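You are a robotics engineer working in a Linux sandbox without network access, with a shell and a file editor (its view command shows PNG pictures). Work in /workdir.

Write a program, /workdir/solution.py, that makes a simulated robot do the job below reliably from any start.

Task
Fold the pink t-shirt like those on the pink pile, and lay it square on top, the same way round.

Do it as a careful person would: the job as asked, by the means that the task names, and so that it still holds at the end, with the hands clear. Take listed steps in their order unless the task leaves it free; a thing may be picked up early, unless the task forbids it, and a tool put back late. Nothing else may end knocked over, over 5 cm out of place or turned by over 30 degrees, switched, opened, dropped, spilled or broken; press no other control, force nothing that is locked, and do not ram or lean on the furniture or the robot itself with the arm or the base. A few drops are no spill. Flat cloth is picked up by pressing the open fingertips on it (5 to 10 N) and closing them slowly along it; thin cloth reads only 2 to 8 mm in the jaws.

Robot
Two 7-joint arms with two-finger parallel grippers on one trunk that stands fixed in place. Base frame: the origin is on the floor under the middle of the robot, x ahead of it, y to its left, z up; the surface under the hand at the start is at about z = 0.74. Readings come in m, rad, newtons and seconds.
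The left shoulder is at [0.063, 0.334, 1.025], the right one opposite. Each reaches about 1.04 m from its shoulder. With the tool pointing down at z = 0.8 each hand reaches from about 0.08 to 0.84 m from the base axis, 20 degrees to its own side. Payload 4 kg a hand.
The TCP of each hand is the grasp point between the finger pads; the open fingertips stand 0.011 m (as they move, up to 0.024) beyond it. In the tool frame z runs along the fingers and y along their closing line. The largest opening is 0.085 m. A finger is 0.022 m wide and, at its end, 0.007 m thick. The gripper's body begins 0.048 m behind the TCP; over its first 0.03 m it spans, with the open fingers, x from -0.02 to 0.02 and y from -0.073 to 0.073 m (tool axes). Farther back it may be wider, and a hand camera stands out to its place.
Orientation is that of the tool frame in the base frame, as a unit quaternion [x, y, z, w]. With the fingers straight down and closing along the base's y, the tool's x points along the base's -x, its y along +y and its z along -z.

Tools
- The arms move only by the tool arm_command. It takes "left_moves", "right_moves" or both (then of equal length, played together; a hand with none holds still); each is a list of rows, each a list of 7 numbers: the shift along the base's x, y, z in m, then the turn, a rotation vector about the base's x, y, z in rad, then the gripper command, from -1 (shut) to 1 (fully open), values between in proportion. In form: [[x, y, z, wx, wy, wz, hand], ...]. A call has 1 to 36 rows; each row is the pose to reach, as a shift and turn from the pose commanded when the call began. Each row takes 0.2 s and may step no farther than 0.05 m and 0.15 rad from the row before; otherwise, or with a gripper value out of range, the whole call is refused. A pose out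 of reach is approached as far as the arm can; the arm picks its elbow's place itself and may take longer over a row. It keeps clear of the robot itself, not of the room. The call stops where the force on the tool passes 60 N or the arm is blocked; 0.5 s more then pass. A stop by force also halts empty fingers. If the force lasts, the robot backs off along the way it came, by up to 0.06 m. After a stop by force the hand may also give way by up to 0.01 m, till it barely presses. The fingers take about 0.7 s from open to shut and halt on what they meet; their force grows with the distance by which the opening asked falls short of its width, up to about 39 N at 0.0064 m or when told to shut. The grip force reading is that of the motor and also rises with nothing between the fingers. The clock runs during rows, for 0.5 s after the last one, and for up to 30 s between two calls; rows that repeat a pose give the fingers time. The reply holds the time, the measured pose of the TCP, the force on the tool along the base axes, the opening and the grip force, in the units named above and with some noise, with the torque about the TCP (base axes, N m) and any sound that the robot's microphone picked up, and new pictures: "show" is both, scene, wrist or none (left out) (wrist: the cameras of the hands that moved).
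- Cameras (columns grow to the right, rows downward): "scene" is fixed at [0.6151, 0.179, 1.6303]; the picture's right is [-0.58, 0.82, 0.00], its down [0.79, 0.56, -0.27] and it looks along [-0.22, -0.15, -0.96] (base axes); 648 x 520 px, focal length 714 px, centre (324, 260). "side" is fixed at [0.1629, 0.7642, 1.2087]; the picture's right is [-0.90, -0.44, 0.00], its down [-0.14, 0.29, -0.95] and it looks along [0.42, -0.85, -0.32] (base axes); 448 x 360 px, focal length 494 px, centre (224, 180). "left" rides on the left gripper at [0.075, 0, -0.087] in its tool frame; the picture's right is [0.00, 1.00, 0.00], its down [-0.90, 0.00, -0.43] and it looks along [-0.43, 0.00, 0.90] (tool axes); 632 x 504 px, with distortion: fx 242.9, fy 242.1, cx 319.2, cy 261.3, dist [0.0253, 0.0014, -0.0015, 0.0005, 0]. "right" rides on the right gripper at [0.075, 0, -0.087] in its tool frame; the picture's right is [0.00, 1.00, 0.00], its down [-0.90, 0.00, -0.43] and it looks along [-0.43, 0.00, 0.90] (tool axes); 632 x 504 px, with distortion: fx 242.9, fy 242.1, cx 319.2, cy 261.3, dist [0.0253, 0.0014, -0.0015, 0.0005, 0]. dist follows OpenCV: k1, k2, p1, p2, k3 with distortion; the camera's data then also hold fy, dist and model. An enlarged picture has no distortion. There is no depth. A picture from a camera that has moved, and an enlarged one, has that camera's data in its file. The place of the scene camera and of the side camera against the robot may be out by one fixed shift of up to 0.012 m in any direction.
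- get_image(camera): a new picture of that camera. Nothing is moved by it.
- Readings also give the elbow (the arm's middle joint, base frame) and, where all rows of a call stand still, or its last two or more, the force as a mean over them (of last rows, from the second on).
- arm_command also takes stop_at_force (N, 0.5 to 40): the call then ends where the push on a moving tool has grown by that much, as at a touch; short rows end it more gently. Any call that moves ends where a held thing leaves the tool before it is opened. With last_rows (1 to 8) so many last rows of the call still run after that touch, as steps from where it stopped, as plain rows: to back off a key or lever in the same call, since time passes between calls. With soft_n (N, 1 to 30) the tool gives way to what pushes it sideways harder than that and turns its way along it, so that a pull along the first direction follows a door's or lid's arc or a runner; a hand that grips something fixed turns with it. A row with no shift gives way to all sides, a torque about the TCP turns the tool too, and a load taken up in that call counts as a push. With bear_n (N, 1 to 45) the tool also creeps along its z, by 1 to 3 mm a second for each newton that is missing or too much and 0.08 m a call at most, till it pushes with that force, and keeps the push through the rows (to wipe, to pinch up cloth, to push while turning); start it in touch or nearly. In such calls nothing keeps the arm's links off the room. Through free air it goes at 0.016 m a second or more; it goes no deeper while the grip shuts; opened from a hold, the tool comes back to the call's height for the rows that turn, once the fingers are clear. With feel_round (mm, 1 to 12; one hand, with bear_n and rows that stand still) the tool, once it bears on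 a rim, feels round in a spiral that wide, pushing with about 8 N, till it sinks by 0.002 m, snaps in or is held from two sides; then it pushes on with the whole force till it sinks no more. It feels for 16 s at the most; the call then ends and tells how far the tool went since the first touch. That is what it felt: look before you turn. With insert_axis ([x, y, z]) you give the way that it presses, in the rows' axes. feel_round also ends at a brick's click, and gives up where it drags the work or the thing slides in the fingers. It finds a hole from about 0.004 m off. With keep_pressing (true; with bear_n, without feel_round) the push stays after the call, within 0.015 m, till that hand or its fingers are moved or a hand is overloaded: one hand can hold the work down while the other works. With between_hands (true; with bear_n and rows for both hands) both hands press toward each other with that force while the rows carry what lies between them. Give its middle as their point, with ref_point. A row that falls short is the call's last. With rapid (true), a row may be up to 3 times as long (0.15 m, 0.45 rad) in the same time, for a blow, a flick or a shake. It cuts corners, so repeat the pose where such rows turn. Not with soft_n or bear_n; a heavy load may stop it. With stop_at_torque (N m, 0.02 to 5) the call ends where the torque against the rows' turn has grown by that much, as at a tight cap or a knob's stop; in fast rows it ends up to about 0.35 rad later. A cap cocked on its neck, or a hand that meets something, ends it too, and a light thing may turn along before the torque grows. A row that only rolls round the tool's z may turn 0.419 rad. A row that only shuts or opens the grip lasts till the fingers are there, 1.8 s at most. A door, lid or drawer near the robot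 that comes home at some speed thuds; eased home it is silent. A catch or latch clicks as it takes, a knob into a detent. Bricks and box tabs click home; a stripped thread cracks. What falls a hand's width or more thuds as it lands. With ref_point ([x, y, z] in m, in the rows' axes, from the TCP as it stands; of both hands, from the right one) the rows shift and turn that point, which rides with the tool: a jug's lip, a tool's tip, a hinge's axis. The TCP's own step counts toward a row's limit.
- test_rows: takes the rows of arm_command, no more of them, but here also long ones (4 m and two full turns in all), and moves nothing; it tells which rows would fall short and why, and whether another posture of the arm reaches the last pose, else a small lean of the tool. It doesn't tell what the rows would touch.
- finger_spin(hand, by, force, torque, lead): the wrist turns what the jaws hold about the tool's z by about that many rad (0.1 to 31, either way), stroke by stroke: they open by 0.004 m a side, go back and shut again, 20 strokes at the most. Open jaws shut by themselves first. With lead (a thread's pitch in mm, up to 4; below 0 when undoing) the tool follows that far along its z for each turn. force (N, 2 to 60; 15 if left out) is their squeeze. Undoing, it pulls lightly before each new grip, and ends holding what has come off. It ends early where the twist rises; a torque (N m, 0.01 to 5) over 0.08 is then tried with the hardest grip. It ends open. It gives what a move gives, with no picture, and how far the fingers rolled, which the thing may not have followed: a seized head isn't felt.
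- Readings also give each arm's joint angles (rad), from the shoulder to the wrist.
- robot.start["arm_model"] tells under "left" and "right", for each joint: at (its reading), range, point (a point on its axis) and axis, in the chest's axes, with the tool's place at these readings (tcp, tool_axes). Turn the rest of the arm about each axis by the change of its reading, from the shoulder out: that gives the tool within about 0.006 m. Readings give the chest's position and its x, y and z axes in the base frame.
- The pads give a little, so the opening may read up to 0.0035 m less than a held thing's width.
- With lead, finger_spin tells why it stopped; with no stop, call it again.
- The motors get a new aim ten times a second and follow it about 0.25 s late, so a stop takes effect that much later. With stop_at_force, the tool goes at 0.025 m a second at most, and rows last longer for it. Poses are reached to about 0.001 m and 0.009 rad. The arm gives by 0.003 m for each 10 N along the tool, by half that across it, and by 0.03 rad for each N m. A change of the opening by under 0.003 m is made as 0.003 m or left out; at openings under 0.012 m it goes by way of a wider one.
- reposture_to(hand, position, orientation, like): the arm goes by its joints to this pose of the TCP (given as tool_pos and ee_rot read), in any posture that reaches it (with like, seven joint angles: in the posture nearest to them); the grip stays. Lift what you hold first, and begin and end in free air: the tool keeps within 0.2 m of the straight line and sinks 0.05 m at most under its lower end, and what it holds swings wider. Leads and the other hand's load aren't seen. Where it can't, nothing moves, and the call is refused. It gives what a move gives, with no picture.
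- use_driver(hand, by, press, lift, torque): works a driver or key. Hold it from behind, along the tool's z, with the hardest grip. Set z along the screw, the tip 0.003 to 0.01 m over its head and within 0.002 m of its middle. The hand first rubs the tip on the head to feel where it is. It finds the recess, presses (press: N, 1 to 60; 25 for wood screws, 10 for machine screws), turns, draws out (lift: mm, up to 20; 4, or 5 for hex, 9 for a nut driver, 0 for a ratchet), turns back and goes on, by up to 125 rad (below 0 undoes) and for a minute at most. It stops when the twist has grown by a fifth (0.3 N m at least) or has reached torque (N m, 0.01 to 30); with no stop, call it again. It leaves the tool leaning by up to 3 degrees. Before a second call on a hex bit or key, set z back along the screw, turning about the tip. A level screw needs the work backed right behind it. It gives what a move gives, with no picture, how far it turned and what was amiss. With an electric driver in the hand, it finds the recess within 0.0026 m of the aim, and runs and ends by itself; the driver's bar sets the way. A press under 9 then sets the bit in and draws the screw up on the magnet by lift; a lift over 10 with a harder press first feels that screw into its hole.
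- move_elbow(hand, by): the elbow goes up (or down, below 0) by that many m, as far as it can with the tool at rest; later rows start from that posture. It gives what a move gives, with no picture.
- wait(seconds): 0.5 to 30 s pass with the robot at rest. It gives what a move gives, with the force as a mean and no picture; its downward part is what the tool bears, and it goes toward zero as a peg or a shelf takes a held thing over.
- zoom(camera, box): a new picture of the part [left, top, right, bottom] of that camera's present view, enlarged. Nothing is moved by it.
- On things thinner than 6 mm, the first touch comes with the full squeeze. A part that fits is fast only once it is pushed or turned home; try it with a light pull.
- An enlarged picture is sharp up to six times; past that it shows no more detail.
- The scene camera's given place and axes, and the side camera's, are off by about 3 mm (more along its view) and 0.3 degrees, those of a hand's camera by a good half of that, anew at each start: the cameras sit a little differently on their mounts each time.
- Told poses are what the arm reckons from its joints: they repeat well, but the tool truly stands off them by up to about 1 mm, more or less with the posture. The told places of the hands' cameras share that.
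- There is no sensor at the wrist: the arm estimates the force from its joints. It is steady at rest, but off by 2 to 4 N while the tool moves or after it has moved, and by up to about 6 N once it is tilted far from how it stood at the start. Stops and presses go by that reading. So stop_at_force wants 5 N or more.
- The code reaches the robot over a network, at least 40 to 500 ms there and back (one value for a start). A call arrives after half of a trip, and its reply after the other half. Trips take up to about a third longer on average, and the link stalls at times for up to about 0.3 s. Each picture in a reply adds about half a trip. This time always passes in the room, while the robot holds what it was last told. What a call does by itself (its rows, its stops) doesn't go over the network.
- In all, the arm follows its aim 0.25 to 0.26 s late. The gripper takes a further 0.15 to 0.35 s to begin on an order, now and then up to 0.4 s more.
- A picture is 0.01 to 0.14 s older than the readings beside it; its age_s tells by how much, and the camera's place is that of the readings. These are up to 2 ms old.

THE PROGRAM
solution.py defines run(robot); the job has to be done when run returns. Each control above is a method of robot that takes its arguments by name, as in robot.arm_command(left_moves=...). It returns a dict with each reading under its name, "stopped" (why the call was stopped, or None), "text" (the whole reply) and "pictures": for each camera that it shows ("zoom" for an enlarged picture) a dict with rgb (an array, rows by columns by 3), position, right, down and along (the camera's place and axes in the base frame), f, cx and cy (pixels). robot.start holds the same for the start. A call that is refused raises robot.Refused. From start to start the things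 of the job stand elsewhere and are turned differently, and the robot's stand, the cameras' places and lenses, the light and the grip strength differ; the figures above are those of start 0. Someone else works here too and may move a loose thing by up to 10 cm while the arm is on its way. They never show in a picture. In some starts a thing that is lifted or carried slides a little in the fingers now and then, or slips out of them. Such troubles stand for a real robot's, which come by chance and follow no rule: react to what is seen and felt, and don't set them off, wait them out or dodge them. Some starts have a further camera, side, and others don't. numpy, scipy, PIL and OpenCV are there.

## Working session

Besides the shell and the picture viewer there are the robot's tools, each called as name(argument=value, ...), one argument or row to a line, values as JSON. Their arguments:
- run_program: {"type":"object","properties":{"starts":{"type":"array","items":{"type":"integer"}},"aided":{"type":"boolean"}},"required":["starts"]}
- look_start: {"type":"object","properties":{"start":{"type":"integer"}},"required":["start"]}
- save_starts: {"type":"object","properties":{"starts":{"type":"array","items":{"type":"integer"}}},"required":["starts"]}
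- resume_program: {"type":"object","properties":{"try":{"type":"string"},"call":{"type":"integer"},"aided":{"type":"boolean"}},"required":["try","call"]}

Start 0 reads:
clock: 0.0
left_tool_pos: [0.4891, 0.3925, 1.0653]
left_ee_rot: [-0.001, 1.0, 0.0, 0.0]
left_force: [0.0, 0.0, 0.0]
left_torque: [0.0, 0.0, 0.0]
left_grip_width: 0.0851
left_grasp_force: 0.0
left_joint angles: [0.586, 0.436, 1.133, 1.466, -0.394, 1.487, -2.601]
left_elbow: [0.2182, 0.2361, 1.404]
right_tool_pos: [0.3752, -0.0255, 1.0847]
right_ee_rot: [-0.001, 1.0, 0.0, 0.0]
right_force: [0.0, 0.0, 0.0]
right_torque: [0.0, 0.0, 0.0]
right_grip_width: 0.0851
right_grasp_force: 0.1
right_joint angles: [0.757, 0.304, -0.012, 1.37, 0.003, 1.468, 2.374]
right_elbow: [0.155, -0.2469, 1.426]
chest position: [0.0002, 0.0001, 1.0248]
chest axes: [[1.0, 0.0004, 0.0], [-0.0004, 1.0, 0.0], [0.0, 0.0, 1.0]]
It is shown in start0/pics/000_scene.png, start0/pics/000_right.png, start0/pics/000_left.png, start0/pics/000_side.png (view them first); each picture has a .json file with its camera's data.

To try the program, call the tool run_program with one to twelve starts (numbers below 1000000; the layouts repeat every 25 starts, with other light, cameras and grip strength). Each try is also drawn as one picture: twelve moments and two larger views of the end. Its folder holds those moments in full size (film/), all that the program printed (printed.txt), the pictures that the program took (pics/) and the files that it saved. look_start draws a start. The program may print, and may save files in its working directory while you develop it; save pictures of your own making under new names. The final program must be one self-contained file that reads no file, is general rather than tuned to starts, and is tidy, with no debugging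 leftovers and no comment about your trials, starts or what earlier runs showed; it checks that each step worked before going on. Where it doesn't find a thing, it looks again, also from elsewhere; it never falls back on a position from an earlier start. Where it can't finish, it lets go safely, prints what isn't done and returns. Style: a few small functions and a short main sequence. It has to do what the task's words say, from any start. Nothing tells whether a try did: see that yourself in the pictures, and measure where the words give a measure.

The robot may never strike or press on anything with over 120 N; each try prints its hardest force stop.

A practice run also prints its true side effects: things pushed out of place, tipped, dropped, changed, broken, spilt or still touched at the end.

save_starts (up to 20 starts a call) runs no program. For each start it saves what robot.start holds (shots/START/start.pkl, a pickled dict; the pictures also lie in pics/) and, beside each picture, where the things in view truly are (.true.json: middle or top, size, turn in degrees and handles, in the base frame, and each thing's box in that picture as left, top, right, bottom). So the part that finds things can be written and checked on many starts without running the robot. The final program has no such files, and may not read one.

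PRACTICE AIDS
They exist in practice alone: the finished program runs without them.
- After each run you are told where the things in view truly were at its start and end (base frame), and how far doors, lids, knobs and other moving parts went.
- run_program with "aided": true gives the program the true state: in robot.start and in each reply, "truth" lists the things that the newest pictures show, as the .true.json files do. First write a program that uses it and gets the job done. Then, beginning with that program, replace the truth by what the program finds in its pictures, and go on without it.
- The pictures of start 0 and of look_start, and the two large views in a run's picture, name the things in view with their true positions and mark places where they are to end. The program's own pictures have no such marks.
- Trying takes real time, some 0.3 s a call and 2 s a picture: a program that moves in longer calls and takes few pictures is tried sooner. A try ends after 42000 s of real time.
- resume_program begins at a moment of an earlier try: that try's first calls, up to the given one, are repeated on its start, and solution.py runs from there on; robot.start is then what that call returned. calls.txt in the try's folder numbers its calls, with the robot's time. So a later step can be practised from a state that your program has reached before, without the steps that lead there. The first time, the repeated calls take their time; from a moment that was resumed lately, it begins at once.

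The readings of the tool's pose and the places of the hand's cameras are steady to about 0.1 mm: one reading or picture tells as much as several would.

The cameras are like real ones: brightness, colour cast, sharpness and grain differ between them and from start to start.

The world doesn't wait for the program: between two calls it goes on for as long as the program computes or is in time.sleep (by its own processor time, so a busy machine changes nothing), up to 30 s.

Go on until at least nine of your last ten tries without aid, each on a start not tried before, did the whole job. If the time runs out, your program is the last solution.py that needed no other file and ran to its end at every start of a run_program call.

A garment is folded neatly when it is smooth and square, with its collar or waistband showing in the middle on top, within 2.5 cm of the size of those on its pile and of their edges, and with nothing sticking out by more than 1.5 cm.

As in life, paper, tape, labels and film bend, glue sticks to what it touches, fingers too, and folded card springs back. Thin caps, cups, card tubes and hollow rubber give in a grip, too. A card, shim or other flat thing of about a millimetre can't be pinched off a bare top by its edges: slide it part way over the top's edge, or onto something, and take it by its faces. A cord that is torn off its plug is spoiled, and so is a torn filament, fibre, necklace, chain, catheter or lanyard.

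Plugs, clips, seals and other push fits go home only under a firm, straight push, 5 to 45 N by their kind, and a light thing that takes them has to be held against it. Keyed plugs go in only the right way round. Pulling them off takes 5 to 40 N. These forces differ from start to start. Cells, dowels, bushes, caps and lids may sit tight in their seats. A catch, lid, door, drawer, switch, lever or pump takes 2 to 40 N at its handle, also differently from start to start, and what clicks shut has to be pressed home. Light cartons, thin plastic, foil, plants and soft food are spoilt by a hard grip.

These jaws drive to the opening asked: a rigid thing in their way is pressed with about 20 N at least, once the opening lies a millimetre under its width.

```bash
cd /workdir; ls -laR . | head -50; cat start0/pics/*.json; nproc; free -g; python3 -c "import numpy, scipy, cv2, PIL; print(numpy.__version__, scipy.__version__, cv2.__version__, PIL.__version__)"; pip list 2>/dev/null
```

```text
.:
total 16
drwxr-xr-x  4 agent agent 4096 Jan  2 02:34 .
drwxr-xr-x 22 root  root  4096 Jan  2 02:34 ..
drwxr-xr-x  2 agent agent 4096 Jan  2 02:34 pics
drwxr-xr-x  3 agent agent 4096 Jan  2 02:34 start0

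./pics:
total 8
drwxr-xr-x 2 agent agent 4096 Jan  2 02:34 .
drwxr-xr-x 4 agent agent 4096 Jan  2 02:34 ..

./start0:
total 12
drwxr-xr-x 3 agent agent 4096 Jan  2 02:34 .
drwxr-xr-x 4 agent agent 4096 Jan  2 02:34 ..
drwxr-xr-x 2 agent agent 4096 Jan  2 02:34 pics

./start0/pics:
total 1500
drwxr-xr-x 2 agent agent   4096 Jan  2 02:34 .
drwxr-xr-x 3 agent agent   4096 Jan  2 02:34 ..
-rw-r--r-- 1 agent agent    275 Jan  1  1970 000_left.json
-rw-r--r-- 1 agent agent 321097 Jan  1  1970 000_left.png
-rw-r--r-- 1 agent agent    275 Jan  1  1970 000_right.json
-rw-r--r-- 1 agent agent 452020 Jan  1  1970 000_right.png
-rw-r--r-- 1 agent agent    196 Jan  1  1970 000_scene.json
-rw-r--r-- 1 agent agent 494270 Jan  1  1970 000_scene.png
-rw-r--r-- 1 agent agent    198 Jan  1  1970 000_side.json
-rw-r--r-- 1 agent agent 236651 Jan  1  1970 000_side.png
{"position": [0.4148, 0.3923, 1.1524], "right": [-0.0008, 1.0, -0.0013], "down": [0.9033, 0.0012, 0.4291], "along": [0.4291, -0.0009, -0.9033], "f": 242.9, "cx": 319.2, "cy": 261.3, "fy": 242.1, "dist": [0.0253, 0.0014, -0.0015, 0.0005, 0], "model": "radial", "age_s": 0.024}{"position": [0.3002, -0.025, 1.1711], "right": [-0.0005, 1.0, -0.0023], "down": [0.9036, 0.0015, 0.4283], "along": [0.4283, -0.0018, -0.9036], "f": 242.9, "cx": 319.2, "cy": 261.3, "fy": 242.1, "dist": [0.0253, 0.0014, -0.0015, 0.0005, 0], "model": "radial", "age_s": 0.034}{"position": [0.6151, 0.179, 1.6303], "right": [-0.5766, 0.817, 0.0], "down": [0.7872, 0.5555, -0.2676], "along": [-0.2187, -0.1543, -0.9635], "f": 714.3, "cx": 324.0, "cy": 260.0, "age_s": 0.025}{"position": [0.1629, 0.7642, 1.2087], "right": [-0.8966, -0.4428, 0.0], "down": [-0.1435, 0.2905, -0.9461], "along": [0.4189, -0.8482, -0.324], "f": 494.5, "cx": 224.0, "cy": 180.0, "age_s": 0.032}2
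               total        used        free      shared  buff/cache   available
Mem:               3           0           3           0           0           3
Swap:              0           0           0
2.3.5 1.16.1 4.12.0 12.3.0
```

View /workdir/start0/pics/000_scene.png

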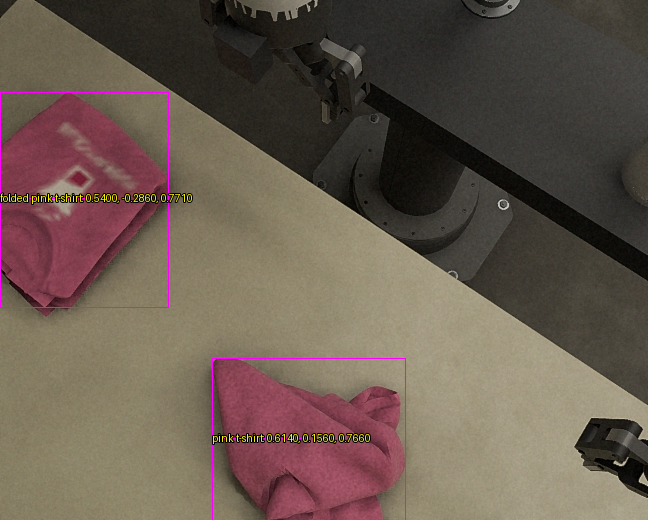

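View /workdir/start0/pics/000_right.png

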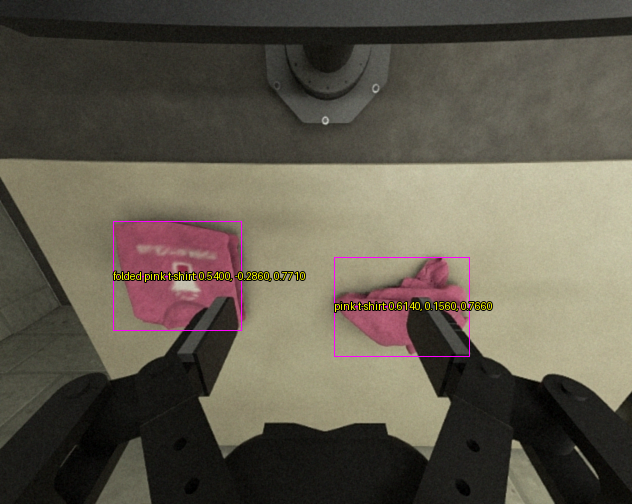

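View /workdir/start0/pics/000_left.png

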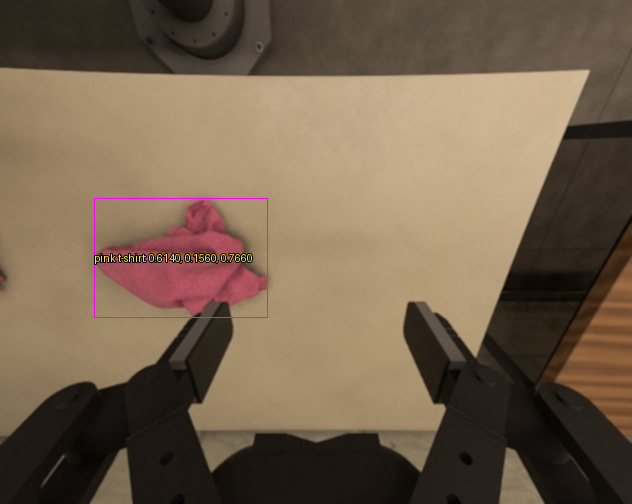

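View /workdir/start0/pics/000_side.png

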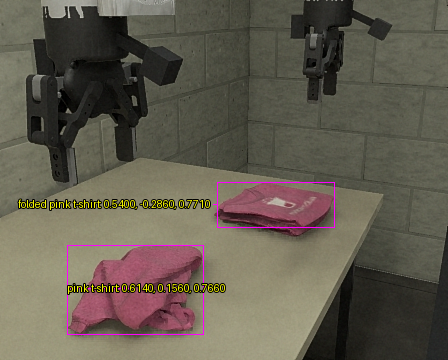

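save_starts(
  starts=[0,1,2,3,4,5,6,7,8,9,10,11,12],
)

```text
shots/0: start.pkl, pics/000_scene.true.json, pics/000_right.true.json, pics/000_left.true.json, pics/000_side.true.json
shots/1: start.pkl, pics/000_scene.true.json, pics/000_right.true.json, pics/000_left.true.json, pics/000_side.true.json
shots/2: start.pkl, pics/000_scene.true.json, pics/000_right.true.json, pics/000_left.true.json, pics/000_side.true.json
shots/3: start.pkl, pics/000_scene.true.json, pics/000_right.true.json, pics/000_left.true.json, pics/000_side.true.json
shots/4: start.pkl, pics/000_scene.true.json, pics/000_right.true.json, pics/000_left.true.json, pics/000_side.true.json
shots/5: start.pkl, pics/000_scene.true.json, pics/000_right.true.json, pics/000_left.true.json, pics/000_side.true.json
shots/6: start.pkl, pics/000_scene.true.json, pics/000_right.true.json, pics/000_left.true.json, pics/000_side.true.json
shots/7: start.pkl, pics/000_scene.true.json, pics/000_right.true.json, pics/000_left.true.json, pics/000_side.true.json
shots/8: start.pkl, pics/000_scene.true.json, pics/000_right.true.json, pics/000_left.true.json, pics/000_side.true.json
shots/9: start.pkl, pics/000_scene.true.json, pics/000_right.true.json, pics/000_left.true.json, pics/000_side.true.json
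shots/10: start.pkl, pics/000_scene.true.json, pics/000_right.true.json, pics/000_left.true.json, pics/000_side.true.json
shots/11: start.pkl, pics/000_scene.true.json, pics/000_right.true.json, pics/000_left.true.json, pics/000_side.true.json
shots/12: start.pkl, pics/000_scene.true.json, pics/000_right.true.json, pics/000_left.true.json, pics/000_side.true.json
```

save_starts(
  starts=[13,14,15,16,17,18,19,20,21,22,23,24,25,26],
)

```text
shots/13: start.pkl, pics/000_scene.true.json, pics/000_right.true.json, pics/000_left.true.json, pics/000_side.true.json
shots/14: start.pkl, pics/000_scene.true.json, pics/000_right.true.json, pics/000_left.true.json, pics/000_side.true.json
shots/15: start.pkl, pics/000_scene.true.json, pics/000_right.true.json, pics/000_left.true.json, pics/000_side.true.json
shots/16: start.pkl, pics/000_scene.true.json, pics/000_right.true.json, pics/000_left.true.json, pics/000_side.true.json
shots/17: start.pkl, pics/000_scene.true.json, pics/000_right.true.json, pics/000_left.true.json, pics/000_side.true.json
shots/18: start.pkl, pics/000_scene.true.json, pics/000_right.true.json, pics/000_left.true.json, pics/000_side.true.json
shots/19: start.pkl, pics/000_scene.true.json, pics/000_right.true.json, pics/000_left.true.json, pics/000_side.true.json
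shots/20: start.pkl, pics/000_scene.true.json, pics/000_right.true.json, pics/000_left.true.json, pics/000_side.true.json
shots/21: start.pkl, pics/000_scene.true.json, pics/000_right.true.json, pics/000_left.true.json, pics/000_side.true.json
shots/22: start.pkl, pics/000_scene.true.json, pics/000_right.true.json, pics/000_left.true.json, pics/000_side.true.json
shots/23: start.pkl, pics/000_scene.true.json, pics/000_right.true.json, pics/000_left.true.json, pics/000_side.true.json
shots/24: start.pkl, pics/000_scene.true.json, pics/000_right.true.json, pics/000_left.true.json, pics/000_side.true.json
shots/25: start.pkl, pics/000_scene.true.json, pics/000_right.true.json, pics/000_left.true.json, pics/000_side.true.json
shots/26: start.pkl, pics/000_scene.true.json, pics/000_right.true.json, pics/000_left.true.json, pics/000_side.true.json
```

```bash
cd /workdir; ls shots/0 shots/0/pics; cat shots/0/pics/*.true.json; python3 -c "
import pickle
d=pickle.load(open('shots/0/start.pkl','rb'))
for k,v in d.items():
    if k=='pictures':
        for c,p in v.items(): print(c,{a:(b.shape if a=='rgb' else b) for a,b in p.items()})
    else: print(k,repr(v))
"; which gcc g++ clang cc; python3 --version; python3 -c "import mujoco" ; python3 -c "import torch"; python3 -c "import numba"; python3 -c "import sklearn"; python3 -c "import matplotlib"
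```

```text
shots/0:
pics
start.pkl

shots/0/pics:
000_left.json
000_left.png
000_left.true.json
000_right.json
000_right.png
000_right.true.json
000_scene.json
000_scene.png
000_scene.true.json
000_side.json
000_side.png
000_side.true.json
{"time_s": 0.0, "things": [{"name": "pink t-shirt", "centre": [0.614, 0.156, 0.766], "corners": [[0.495, 0.206, 0.748], [0.589, 0.003, 0.756], [0.68, 0.099, 0.783], [0.671, 0.288, 0.742]], "top_z": 0.82, "own_corners": [[0.564, 0.162, 0.742], [0.624, 0.145, 0.767], [0.502, 0.214, 0.742], [0.61, 0.068, 0.741]], "lies_open": 0.2, "neck": [0.661, 0.273, 0.743], "box": [94, 198, 267, 317]}, {"name": "folded pink t-shirt", "centre": [0.54, -0.286, 0.771], "size": [0.215, 0.244, 0.021], "yaw": -95.0, "tilt": 0, "foot_top_z": [0.761, 0.781]}]}{"time_s": 0.0, "things": [{"name": "pink t-shirt", "centre": [0.614, 0.156, 0.766], "corners": [[0.495, 0.206, 0.748], [0.589, 0.003, 0.756], [0.68, 0.099, 0.783], [0.671, 0.288, 0.742]], "top_z": 0.82, "own_corners": [[0.564, 0.162, 0.742], [0.624, 0.145, 0.767], [0.502, 0.214, 0.742], [0.61, 0.068, 0.741]], "lies_open": 0.2, "neck": [0.661, 0.273, 0.743], "box": [334, 257, 469, 356]}, {"name": "folded pink t-shirt", "centre": [0.54, -0.286, 0.771], "size": [0.215, 0.244, 0.021], "yaw": -95.0, "tilt": 0, "foot_top_z": [0.761, 0.781], "box": [113, 221, 241, 330]}]}{"time_s": 0.0, "things": [{"name": "pink t-shirt", "centre": [0.614, 0.156, 0.766], "corners": [[0.495, 0.206, 0.748], [0.589, 0.003, 0.756], [0.68, 0.099, 0.783], [0.671, 0.288, 0.742]], "top_z": 0.82, "own_corners": [[0.564, 0.162, 0.742], [0.624, 0.145, 0.767], [0.502, 0.214, 0.742], [0.61, 0.068, 0.741]], "lies_open": 0.2, "neck": [0.661, 0.273, 0.743], "box": [212, 358, 405, 520]}, {"name": "folded pink t-shirt", "centre": [0.54, -0.286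, 0.771], "size": [0.215, 0.244, 0.021], "yaw": -95.0, "tilt": 0, "foot_top_z": [0.761, 0.781], "box": [0, 92, 168, 307]}]}{"time_s": 0.0, "things": [{"name": "pink t-shirt", "centre": [0.614, 0.156, 0.766], "corners": [[0.495, 0.206, 0.748], [0.589, 0.003, 0.756], [0.68, 0.099, 0.783], [0.671, 0.288, 0.742]], "top_z": 0.82, "own_corners": [[0.564, 0.162, 0.742], [0.624, 0.145, 0.767], [0.502, 0.214, 0.742], [0.61, 0.068, 0.741]], "lies_open": 0.2, "neck": [0.661, 0.273, 0.743], "box": [67, 245, 203, 334]}, {"name": "folded pink t-shirt", "centre": [0.54, -0.286, 0.771], "size": [0.215, 0.244, 0.021], "yaw": -95.0, "tilt": 0, "foot_top_z": [0.761, 0.781], "box": [217, 182, 334, 227]}]}stopped None
text 'clock: 0.0\nleft_tool_pos: [0.4891, 0.3925, 1.0653]\nleft_ee_rot: [-0.001, 1.0, 0.0, 0.0]\nleft_force: [0.0, 0.0, 0.0]\nleft_torque: [0.0, 0.0, 0.0]\nleft_grip_width: 0.0851\nleft_grasp_force: 0.0\nleft_joint angles: [0.586, 0.436, 1.133, 1.466, -0.394, 1.487, -2.601]\nleft_elbow: [0.2182, 0.2361, 1.404]\nright_tool_pos: [0.3752, -0.0255, 1.0847]\nright_ee_rot: [-0.001, 1.0, 0.0, 0.0]\nright_force: [0.0, 0.0, 0.0]\nright_torque: [0.0, 0.0, 0.0]\nright_grip_width: 0.0851\nright_grasp_force: 0.1\nright_joint angles: [0.757, 0.304, -0.012, 1.37, 0.003, 1.468, 2.374]\nright_elbow: [0.155, -0.2469, 1.426]\nchest position: [0.0002, 0.0001, 1.0248]\nchest axes: [[1.0, 0.0004, 0.0], [-0.0004, 1.0, 0.0], [0.0, 0.0, 1.0]]'
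clock 0.0
left_tool_pos [0.4891, 0.3925, 1.0653]
left_ee_rot [-0.001, 1.0, 0.0, 0.0]
left_force [0.0, 0.0, 0.0]
left_torque [0.0, 0.0, 0.0]
left_grip_width 0.0851
left_grasp_force 0.0
left_joint angles [0.586, 0.436, 1.133, 1.466, -0.394, 1.487, -2.601]
left_elbow [0.2182, 0.2361, 1.404]
right_tool_pos [0.3752, -0.0255, 1.0847]
right_ee_rot [-0.001, 1.0, 0.0, 0.0]
right_force [0.0, 0.0, 0.0]
right_torque [0.0, 0.0, 0.0]
right_grip_width 0.0851
right_grasp_force 0.1
right_joint angles [0.757, 0.304, -0.012, 1.37, 0.003, 1.468, 2.374]
right_elbow [0.155, -0.2469, 1.426]
chest position [0.0002, 0.0001, 1.0248]
chest axes [[1.0, 0.0004, 0.0], [-0.0004, 1.0, 0.0], [0.0, 0.0, 1.0]]
scene {'position': array([0.6151, 0.179 , 1.6303]), 'right': array([-0.5766,  0.817 ,  0.    ]), 'down': array([ 0.7872,  0.5555, -0.2676]), 'along': array([-0.2187, -0.1543, -0.9635]), 'f': 714.3, 'cx': 324.0, 'cy': 260.0, 'age_s': 0.025, 'rgb': (520, 648, 3)}
right {'position': array([ 0.3002, -0.025 ,  1.1711]), 'right': array([-5.0e-04,  1.0e+00, -2.3e-03]), 'down': array([0.9036, 0.0015, 0.4283]), 'along': array([ 0.4283, -0.0018, -0.9036]), 'f': 242.9, 'cx': 319.2, 'cy': 261.3, 'fy': 242.1, 'dist': array([ 0.0253,  0.0014, -0.0015,  0.0005,  0.    ]), 'model': 'radial', 'age_s': 0.034, 'rgb': (504, 632, 3)}
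left {'position': array([0.4148, 0.3923, 1.1524]), 'right': array([-8.0e-04,  1.0e+00, -1.3e-03]), 'down': array([0.9033, 0.0012, 0.4291]), 'along': array([ 4.291e-01, -9.000e-04, -9.033e-01]), 'f': 242.9, 'cx': 319.2, 'cy': 261.3, 'fy': 242.1, 'dist': array([ 0.0253,  0.0014, -0.0015,  0.0005,  0.    ]), 'model': 'radial', 'age_s': 0.024, 'rgb': (504, 632, 3)}
side {'position': array([0.1629, 0.7642, 1.2087]), 'right': array([-0.8966, -0.4428,  0.    ]), 'down': array([-0.1435,  0.2905, -0.9461]), 'along': array([ 0.4189, -0.8482, -0.324 ]), 'f': 494.5, 'cx': 224.0, 'cy': 180.0, 'age_s': 0.032, 'rgb': (360, 448, 3)}
arm_model {'left': {'at': [0.58643, 0.43703, 1.13272, 1.46625, -0.39479, 1.4865, -2.60037], 'range': [[-3.05433, 3.05433], [-2.19911, 2.19911], [-3.05433, 3.05433], [0.03491, 2.53073], [-3.05433, 3.05433], [-2.04204, 2.04204], [-3.05433, 3.05433]], 'point': [[0.06, 0.33, -0.1284], [0.063, 0.3345, 0.0], [0.1407, 0.2905, 0.1906], [0.2177, 0.2361, 0.3788], [0.3985, 0.3381, 0.3588], [0.489, 0.3924, 0.3499], [0.4891, 0.3923, 0.1825]], 'axis': [[0.0, 0.0, -1.0], [0.5534, 0.8329, 0.0], [0.3525, -0.2343, 0.906], [-0.4486, 0.8074, 0.3833], [0.8536, 0.5141, -0.084], [-0.5159, 0.8566, 0.0], [0.0003, 0.0001, -1.0]], 'slides': [False, False, False, False, False, False, False], 'tcp': [0.4892, 0.3923, 0.0404], 'tool_axes': [[-1.0, -0.0008, -0.0003], [-0.0008, 1.0, 0.0001], [0.0003, 0.0001, -1.0]]}, 'right': {'at': [0.75677, 0.30404, -0.01169, 1.36973, 0.00349, 1.46852, 2.374], 'range': [[-3.05433, 3.05433], [-2.19911, 2.19911], [-3.05433, 3.05433], [0.03491, 2.53073], [-3.05433, 3.05433], [-2.04204, 2.04204], [-3.05433, 3.05433]], 'point': [[0.06, -0.33, -0.1284], [0.0637, -0.3339, 0.0], [0.1139, -0.2953, 0.2007], [0.1552, -0.2475, 0.4015], [0.2999, -0.0988, 0.3801], [0.3756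, -0.0255, 0.3692], [0.3754, -0.0254, 0.2017]], 'axis': [[0.0, 0.0, 1.0], [-0.6865, 0.7271, 0.0], [-0.2177, -0.2056, -0.9541], [-0.6946, 0.7194, 0.0035], [-0.7153, -0.6912, 0.1028], [-0.6949, 0.7191, 0.0], [0.0005, 0.0005, 1.0]], 'slides': [False, False, False, False, False, False, False], 'tcp': [0.3753, -0.0255, 0.0597], 'tool_axes': [[-1.0, -0.0007, 0.0005], [-0.0007, 1.0, -0.0005], [-0.0005, -0.0005, -1.0]]}}
Python 3.13.15which: no gcc in (/usr/local/sbin:/usr/local/bin:/usr/sbin:/usr/bin:/sbin:/bin)
which: no g++ in (/usr/local/sbin:/usr/local/bin:/usr/sbin:/usr/bin:/sbin:/bin)
which: no clang in (/usr/local/sbin:/usr/local/bin:/usr/sbin:/usr/bin:/sbin:/bin)
which: no cc in (/usr/local/sbin:/usr/local/bin:/usr/sbin:/usr/bin:/sbin:/bin)
Traceback (most recent call last):
  File "<string>", line 1, in <module>
    import torch
ModuleNotFoundError: No module named 'torch'
Traceback (most recent call last):
  File "<string>", line 1, in <module>
    import numba
ModuleNotFoundError: No module named 'numba'
Traceback (most recent call last):
  File "<string>", line 1, in <module>
    import sklearn
ModuleNotFoundError: No module named 'sklearn'
Traceback (most recent call last):
  File "<string>", line 1, in <module>
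    import matplotlib
ModuleNotFoundError: No module named 'matplotlib'
```

```bash
cd /workdir; mkdir -p dev tmp; cat > dev/mont.py <<'E'
import cv2, numpy as np, pickle, json, glob
def mont(ims, cols, size=None):
    if size: ims=[cv2.resize(i,size,interpolation=cv2.INTER_AREA) for i in ims]
    h=max(i.shape[0] for i in ims); w=max(i.shape[1] for i in ims)
    rows=(len(ims)+cols-1)//cols
    M=np.zeros((rows*h,cols*w,3),np.uint8)
    for k,i in enumerate(ims):
        if i.ndim==2: i=np.dstack([i]*3)
        M[k//cols*h:k//cols*h+i.shape[0],k%cols*w:k%cols*w+i.shape[1]]=i
    return M
E
python3 - <<'E'
import sys; sys.path.insert(0,'dev')
from mont import *
S=[pickle.load(open(f'shots/{s}/start.pkl','rb')) for s in range(27)]
for cam in ['scene','right','left']:
    ims=[]
    for s in range(25):
        i=cv2.resize(S[s]['pictures'][cam]['rgb'][:,:,::-1],(380,304),interpolation=cv2.INTER_AREA)
        cv2.putText(i,str(s),(5,20),0,0.7,(0,255,255),2); ims.append(i)
    cv2.imwrite(f'tmp/all_{cam}.png',mont(ims,5))
for s in range(27):
    T={}
    for f in glob.glob(f'shots/{s}/pics/*.true.json'):
        for t in json.load(open(f))['things']: T[(t['name'])]=t
    p=S[s]['pictures']
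    print(s, list(p), np.round(p['scene']['position'],2), p['scene']['f'], p['scene']['rgb'].shape, p['left']['f'], p['left']['rgb'].shape, S[s]['left_tool_pos'], S[s]['right_tool_pos'], S[s]['chest position'])
    for n,t in T.items(): print('    ',n,{k:v for k,v in t.items() if k in('centre','size','yaw','foot_top_z','lies_open','top_z')})
E
```

```text
0 ['scene', 'right', 'left', 'side'] [0.62 0.18 1.63] 714.3 (520, 648, 3) 242.9 (504, 632, 3) [0.4891, 0.3925, 1.0653] [0.3752, -0.0255, 1.0847] [0.0002, 0.0001, 1.0248]
     pink t-shirt {'centre': [0.614, 0.156, 0.766], 'top_z': 0.82, 'lies_open': 0.2}
     folded pink t-shirt {'centre': [0.54, -0.286, 0.771], 'size': [0.215, 0.244, 0.021], 'yaw': -95.0, 'foot_top_z': [0.761, 0.781]}
1 ['scene', 'right', 'left', 'side'] [0.18 0.11 1.61] 714.3 (520, 648, 3) 242.9 (504, 632, 3) [0.5042, 0.2035, 1.0033] [0.5163, -0.1698, 1.0233] [-0.0002, 0.0001, 1.0247]
     pink t-shirt {'centre': [0.459, -0.018, 0.766], 'top_z': 0.82, 'lies_open': 0.2}
     folded pink t-shirt {'centre': [0.439, -0.397, 0.75], 'size': [0.215, 0.244, 0.021], 'yaw': -72.0, 'foot_top_z': [0.738, 0.762]}
2 ['scene', 'right', 'left', 'side'] [ 0.26 -0.07  1.62] 699.7 (520, 648, 3) 242.9 (504, 632, 3) [0.4931, 0.2289, 1.0133] [0.4782, -0.2589, 1.0434] [0.0, 0.0, 1.0248]
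     pink t-shirt {'centre': [0.589, 0.007, 0.766], 'top_z': 0.82, 'lies_open': 0.2}
     folded pink t-shirt {'centre': [0.621, -0.372, 0.75], 'size': [0.215, 0.244, 0.021], 'yaw': -72.0, 'foot_top_z': [0.738, 0.762]}
3 ['scene', 'right', 'left', 'side'] [ 0.17 -0.23  1.72] 637.7 (520, 648, 3) 242.9 (504, 632, 3) [0.5338, 0.0995, 1.0227] [0.5436, -0.4969, 1.0068] [-0.0002, 0.0, 1.0248]
     pink t-shirt {'centre': [0.362, -0.131, 0.766], 'top_z': 0.82, 'lies_open': 0.2}
     folded pink t-shirt {'centre': [0.446, -0.469, 0.75], 'size': [0.215, 0.244, 0.021], 'yaw': -94.0, 'foot_top_z': [0.738, 0.762]}
4 ['scene', 'right', 'left', 'side'] [ 0.74 -0.19  1.62] 646.4 (520, 648, 3) 242.9 (504, 632, 3) [0.3743, -0.0362, 1.072] [0.5024, -0.5601, 1.0106] [0.0001, 0.0001, 1.0247]
     pink t-shirt {'centre': [0.528, -0.504, 0.766], 'top_z': 0.82, 'lies_open': 0.2}
     folded pink t-shirt {'centre': [0.628, -0.751, 0.75], 'size': [0.215, 0.244, 0.021], 'yaw': -83.0, 'foot_top_z': [0.738, 0.762]}
5 ['scene', 'right', 'left', 'side'] [0.58 0.11 1.63] 714.3 (520, 648, 3) 242.9 (504, 632, 3) [0.4823, 0.2499, 1.063] [0.4982, -0.2165, 1.0311] [0.0, -0.0, 1.0249]
     pink t-shirt {'centre': [0.615, -0.017, 0.766], 'top_z': 0.82, 'lies_open': 0.2}
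     folded pink t-shirt {'centre': [0.663, -0.254, 0.75], 'size': [0.215, 0.244, 0.021], 'yaw': -105.0, 'foot_top_z': [0.738, 0.762]}
6 ['scene', 'right', 'left', 'side'] [ 0.12 -0.08  1.61] 714.3 (520, 648, 3) 242.9 (504, 632, 3) [0.4836, 0.2482, 1.0499] [0.5083, -0.1925, 1.0035] [-0.0, -0.0001, 1.0248]
     pink t-shirt {'centre': [0.469, 0.021, 0.766], 'top_z': 0.82, 'lies_open': 0.2}
     folded pink t-shirt {'centre': [0.54, -0.402, 0.75], 'size': [0.215, 0.244, 0.021], 'yaw': -108.0, 'foot_top_z': [0.738, 0.762]}
7 ['scene', 'right', 'left', 'side'] [0.57 0.09 1.65] 714.3 (520, 648, 3) 242.9 (504, 632, 3) [0.4319, 0.4541, 1.1005] [0.3738, -0.043, 1.0298] [0.0, -0.0001, 1.025]
     pink t-shirt {'centre': [0.409, 0.217, 0.766], 'top_z': 0.82, 'lies_open': 0.2}
     folded pink t-shirt {'centre': [0.463, -0.207, 0.75], 'size': [0.215, 0.244, 0.021], 'yaw': -108.0, 'foot_top_z': [0.738, 0.762]}
8 ['scene', 'right', 'left', 'side'] [ 0.52 -0.09  1.65] 714.3 (520, 648, 3) 242.9 (504, 632, 3) [0.4306, 0.1614, 1.0966] [0.4705, -0.2712, 1.0083] [-0.0001, 0.0, 1.0246]
     pink t-shirt {'centre': [0.595, 0.001, 0.766], 'top_z': 0.82, 'lies_open': 0.2}
     folded pink t-shirt {'centre': [0.644, -0.357, 0.75], 'size': [0.215, 0.244, 0.021], 'yaw': -100.0, 'foot_top_z': [0.738, 0.762]}
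9 ['scene', 'right', 'left', 'side'] [ 0.4  -0.03  1.6 ] 714.3 (520, 648, 3) 242.9 (504, 632, 3) [0.4651, 0.28, 1.017] [0.443, -0.123, 1.057] [-0.0001, 0.0001, 1.0249]
     pink t-shirt {'centre': [0.489, 0.052, 0.766], 'top_z': 0.82, 'lies_open': 0.2}
     folded pink t-shirt {'centre': [0.511, -0.32, 0.75], 'size': [0.215, 0.244, 0.021], 'yaw': -83.0, 'foot_top_z': [0.738, 0.762]}
10 ['scene', 'right', 'left', 'side'] [ 0.16 -0.04  1.61] 714.3 (520, 648, 3) 242.9 (504, 632, 3) [0.4804, 0.2543, 1.0037] [0.4409, -0.1306, 1.089] [0.0001, 0.0001, 1.0249]
     pink t-shirt {'centre': [0.473, 0.129, 0.766], 'top_z': 0.82, 'lies_open': 0.2}
     folded pink t-shirt {'centre': [0.459, -0.197, 0.75], 'size': [0.215, 0.244, 0.021], 'yaw': -78.0, 'foot_top_z': [0.738, 0.762]}
11 ['scene', 'right', 'left', 'side'] [ 0.37 -0.01  1.65] 714.3 (520, 648, 3) 242.9 (504, 632, 3) [0.4671, 0.2776, 1.061] [0.442, -0.1277, 1.0681] [-0.0002, -0.0, 1.0248]
     pink t-shirt {'centre': [0.39, 0.095, 0.766], 'top_z': 0.82, 'lies_open': 0.2}
     folded pink t-shirt {'centre': [0.508, -0.197, 0.75], 'size': [0.215, 0.244, 0.021], 'yaw': -104.0, 'foot_top_z': [0.738, 0.762]}
12 ['scene', 'right', 'left', 'side'] [0.57 0.19 1.59] 714.3 (520, 648, 3) 242.9 (504, 632, 3) [0.4195, 0.3467, 1.0897] [0.3759, -0.0198, 1.0269] [0.0, -0.0001, 1.0247]
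     pink t-shirt {'centre': [0.5, 0.079, 0.766], 'top_z': 0.82, 'lies_open': 0.2}
     folded pink t-shirt {'centre': [0.549, -0.2, 0.75], 'size': [0.215, 0.244, 0.021], 'yaw': -120.0, 'foot_top_z': [0.738, 0.762]}
13 ['scene', 'right', 'left', 'side'] [0.25 0.11 1.66] 707.7 (520, 648, 3) 242.9 (504, 632, 3) [0.4987, 0.3811, 1.0838] [0.4535, -0.0739, 1.0745] [-0.0001, 0.0, 1.0249]
     pink t-shirt {'centre': [0.498, 0.027, 0.766], 'top_z': 0.82, 'lies_open': 0.2}
     folded pink t-shirt {'centre': [0.543, -0.266, 0.75], 'size': [0.215, 0.244, 0.021], 'yaw': -101.0, 'foot_top_z': [0.738, 0.762]}
14 ['scene', 'right', 'left', 'side'] [0.22 0.13 1.6 ] 714.3 (520, 648, 3) 242.9 (504, 632, 3) [0.4521, 0.3018, 1.0935] [0.455, -0.0647, 1.0685] [-0.0, -0.0, 1.0247]
     pink t-shirt {'centre': [0.564, 0.124, 0.766], 'top_z': 0.82, 'lies_open': 0.2}
     folded pink t-shirt {'centre': [0.589, -0.215, 0.75], 'size': [0.215, 0.244, 0.021], 'yaw': -110.0, 'foot_top_z': [0.738, 0.762]}
15 ['scene', 'right', 'left', 'side'] [ 0.64 -0.11  1.55] 714.3 (520, 648, 3) 242.9 (504, 632, 3) [0.4237, 0.1788, 1.0899] [0.5268, -0.1347, 1.0111] [0.0, 0.0001, 1.0247]
     pink t-shirt {'centre': [0.526, 0.03, 0.766], 'top_z': 0.82, 'lies_open': 0.2}
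     folded pink t-shirt {'centre': [0.58, -0.338, 0.75], 'size': [0.215, 0.244, 0.021], 'yaw': -122.0, 'foot_top_z': [0.738, 0.762]}
16 ['scene', 'right', 'left', 'side'] [0.07 0.02 1.6 ] 714.3 (520, 648, 3) 242.9 (504, 632, 3) [0.484, 0.2472, 1.0005] [0.5162, -0.1707, 1.0336] [-0.0001, -0.0001, 1.0247]
     pink t-shirt {'centre': [0.493, 0.054, 0.766], 'top_z': 0.82, 'lies_open': 0.2}
     folded pink t-shirt {'centre': [0.542, -0.347, 0.75], 'size': [0.215, 0.244, 0.021], 'yaw': -71.0, 'foot_top_z': [0.738, 0.762]}
17 ['scene', 'right', 'left', 'side'] [ 0.09 -0.03  1.62] 714.3 (520, 648, 3) 242.9 (504, 632, 3) [0.4729, 0.3679, 1.0496] [0.4474, -0.1077, 1.0939] [-0.0, 0.0001, 1.0248]
     pink t-shirt {'centre': [0.403, 0.048, 0.766], 'top_z': 0.82, 'lies_open': 0.2}
     folded pink t-shirt {'centre': [0.509, -0.278, 0.75], 'size': [0.215, 0.244, 0.021], 'yaw': -69.0, 'foot_top_z': [0.738, 0.762]}
18 ['scene', 'right', 'left', 'side'] [ 0.56 -0.16  1.59] 714.3 (520, 648, 3) 242.9 (504, 632, 3) [0.376, 0.013, 1.0211] [0.4466, -0.3098, 1.0886] [-0.0001, 0.0, 1.0248]
     pink t-shirt {'centre': [0.553, -0.216, 0.766], 'top_z': 0.82, 'lies_open': 0.2}
19 ['scene', 'right', 'left', 'side'] [0.28 0.23 1.65] 714.3 (520, 648, 3) 242.9 (504, 632, 3) [0.4659, 0.4202, 1.0728] [0.457, -0.0494, 0.9992] [-0.0001, -0.0, 1.0248]
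     pink t-shirt {'centre': [0.519, 0.141, 0.766], 'top_z': 0.82, 'lies_open': 0.2}
     folded pink t-shirt {'centre': [0.533, -0.143, 0.75], 'size': [0.215, 0.244, 0.021], 'yaw': -84.0, 'foot_top_z': [0.738, 0.762]}
20 ['scene', 'right', 'left', 'side'] [0.2  0.11 1.64] 714.3 (520, 648, 3) 242.9 (504, 632, 3) [0.4941, 0.4456, 1.0856] [0.3745, -0.0378, 1.0991] [-0.0001, -0.0, 1.0249]
     pink t-shirt {'centre': [0.562, 0.143, 0.766], 'top_z': 0.82, 'lies_open': 0.2}
     folded pink t-shirt {'centre': [0.588, -0.23, 0.771], 'size': [0.215, 0.244, 0.021], 'yaw': -69.0, 'foot_top_z': [0.761, 0.781]}
21 ['scene', 'right', 'left', 'side'] [ 0.53 -0.22  1.62] 714.3 (520, 648, 3) 242.9 (504, 632, 3) [0.5335, -0.1028, 1.0196] [0.4345, -0.5059, 1.0876] [0.0, 0.0003, 1.025]
     pink t-shirt {'centre': [0.435, -0.467, 0.766], 'top_z': 0.82, 'lies_open': 0.2}
     folded pink t-shirt {'centre': [0.412, -0.784, 0.75], 'size': [0.215, 0.244, 0.021], 'yaw': -84.0, 'foot_top_z': [0.738, 0.762]}
22 ['scene', 'right', 'left', 'side'] [ 0.47 -0.16  1.59] 714.3 (520, 648, 3) 242.9 (504, 632, 3) [0.4379, 0.1388, 1.0623] [0.4963, -0.222, 0.9991] [-0.0001, -0.0, 1.0247]
     pink t-shirt {'centre': [0.524, -0.08, 0.766], 'top_z': 0.82, 'lies_open': 0.2}
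     folded pink t-shirt {'centre': [0.607, -0.412, 0.75], 'size': [0.215, 0.244, 0.021], 'yaw': -61.0, 'foot_top_z': [0.738, 0.762]}
23 ['scene', 'right', 'left', 'side'] [ 0.44 -0.03  1.64] 714.3 (520, 648, 3) 242.9 (504, 632, 3) [0.5295, 0.2715, 1.0083] [0.499, -0.2168, 1.0251] [-0.0001, -0.0001, 1.0248]
     pink t-shirt {'centre': [0.607, -0.014, 0.766], 'top_z': 0.82, 'lies_open': 0.2}
     folded pink t-shirt {'centre': [0.586, -0.283, 0.75], 'size': [0.215, 0.244, 0.021], 'yaw': -96.0, 'foot_top_z': [0.738, 0.762]}
24 ['scene', 'right', 'left', 'side'] [ 0.72 -0.12  1.63] 714.3 (520, 648, 3) 242.9 (504, 632, 3) [0.4133, 0.202, 1.1049] [0.4746, -0.2647, 1.012] [0.0, -0.0001, 1.0249]
     pink t-shirt {'centre': [0.613, 0.024, 0.766], 'top_z': 0.82, 'lies_open': 0.2}
     folded pink t-shirt {'centre': [0.565, -0.335, 0.75], 'size': [0.215, 0.244, 0.021], 'yaw': -93.0, 'foot_top_z': [0.738, 0.762]}
25 ['scene', 'right', 'left', 'side'] [0.57 0.1  1.65] 714.3 (520, 648, 3) 242.9 (504, 632, 3) [0.4922, 0.3687, 1.1071] [0.4531, -0.0798, 1.0826] [-0.0001, -0.0, 1.0249]
     pink t-shirt {'centre': [0.614, 0.156, 0.766], 'top_z': 0.82, 'lies_open': 0.2}
     folded pink t-shirt {'centre': [0.549, -0.287, 0.75], 'size': [0.215, 0.244, 0.021], 'yaw': -98.0, 'foot_top_z': [0.738, 0.762]}
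26 ['scene', 'right', 'left', 'side'] [ 0.15 -0.08  1.59] 714.3 (520, 648, 3) 242.9 (504, 632, 3) [0.5061, 0.1993, 1.0069] [0.4317, -0.1571, 1.0803] [0.0001, -0.0001, 1.0246]
     pink t-shirt {'centre': [0.459, -0.018, 0.766], 'top_z': 0.82, 'lies_open': 0.2}
     folded pink t-shirt {'centre': [0.439, -0.397, 0.75], 'size': [0.215, 0.244, 0.021], 'yaw': -72.0, 'foot_top_z': [0.738, 0.762]}
```

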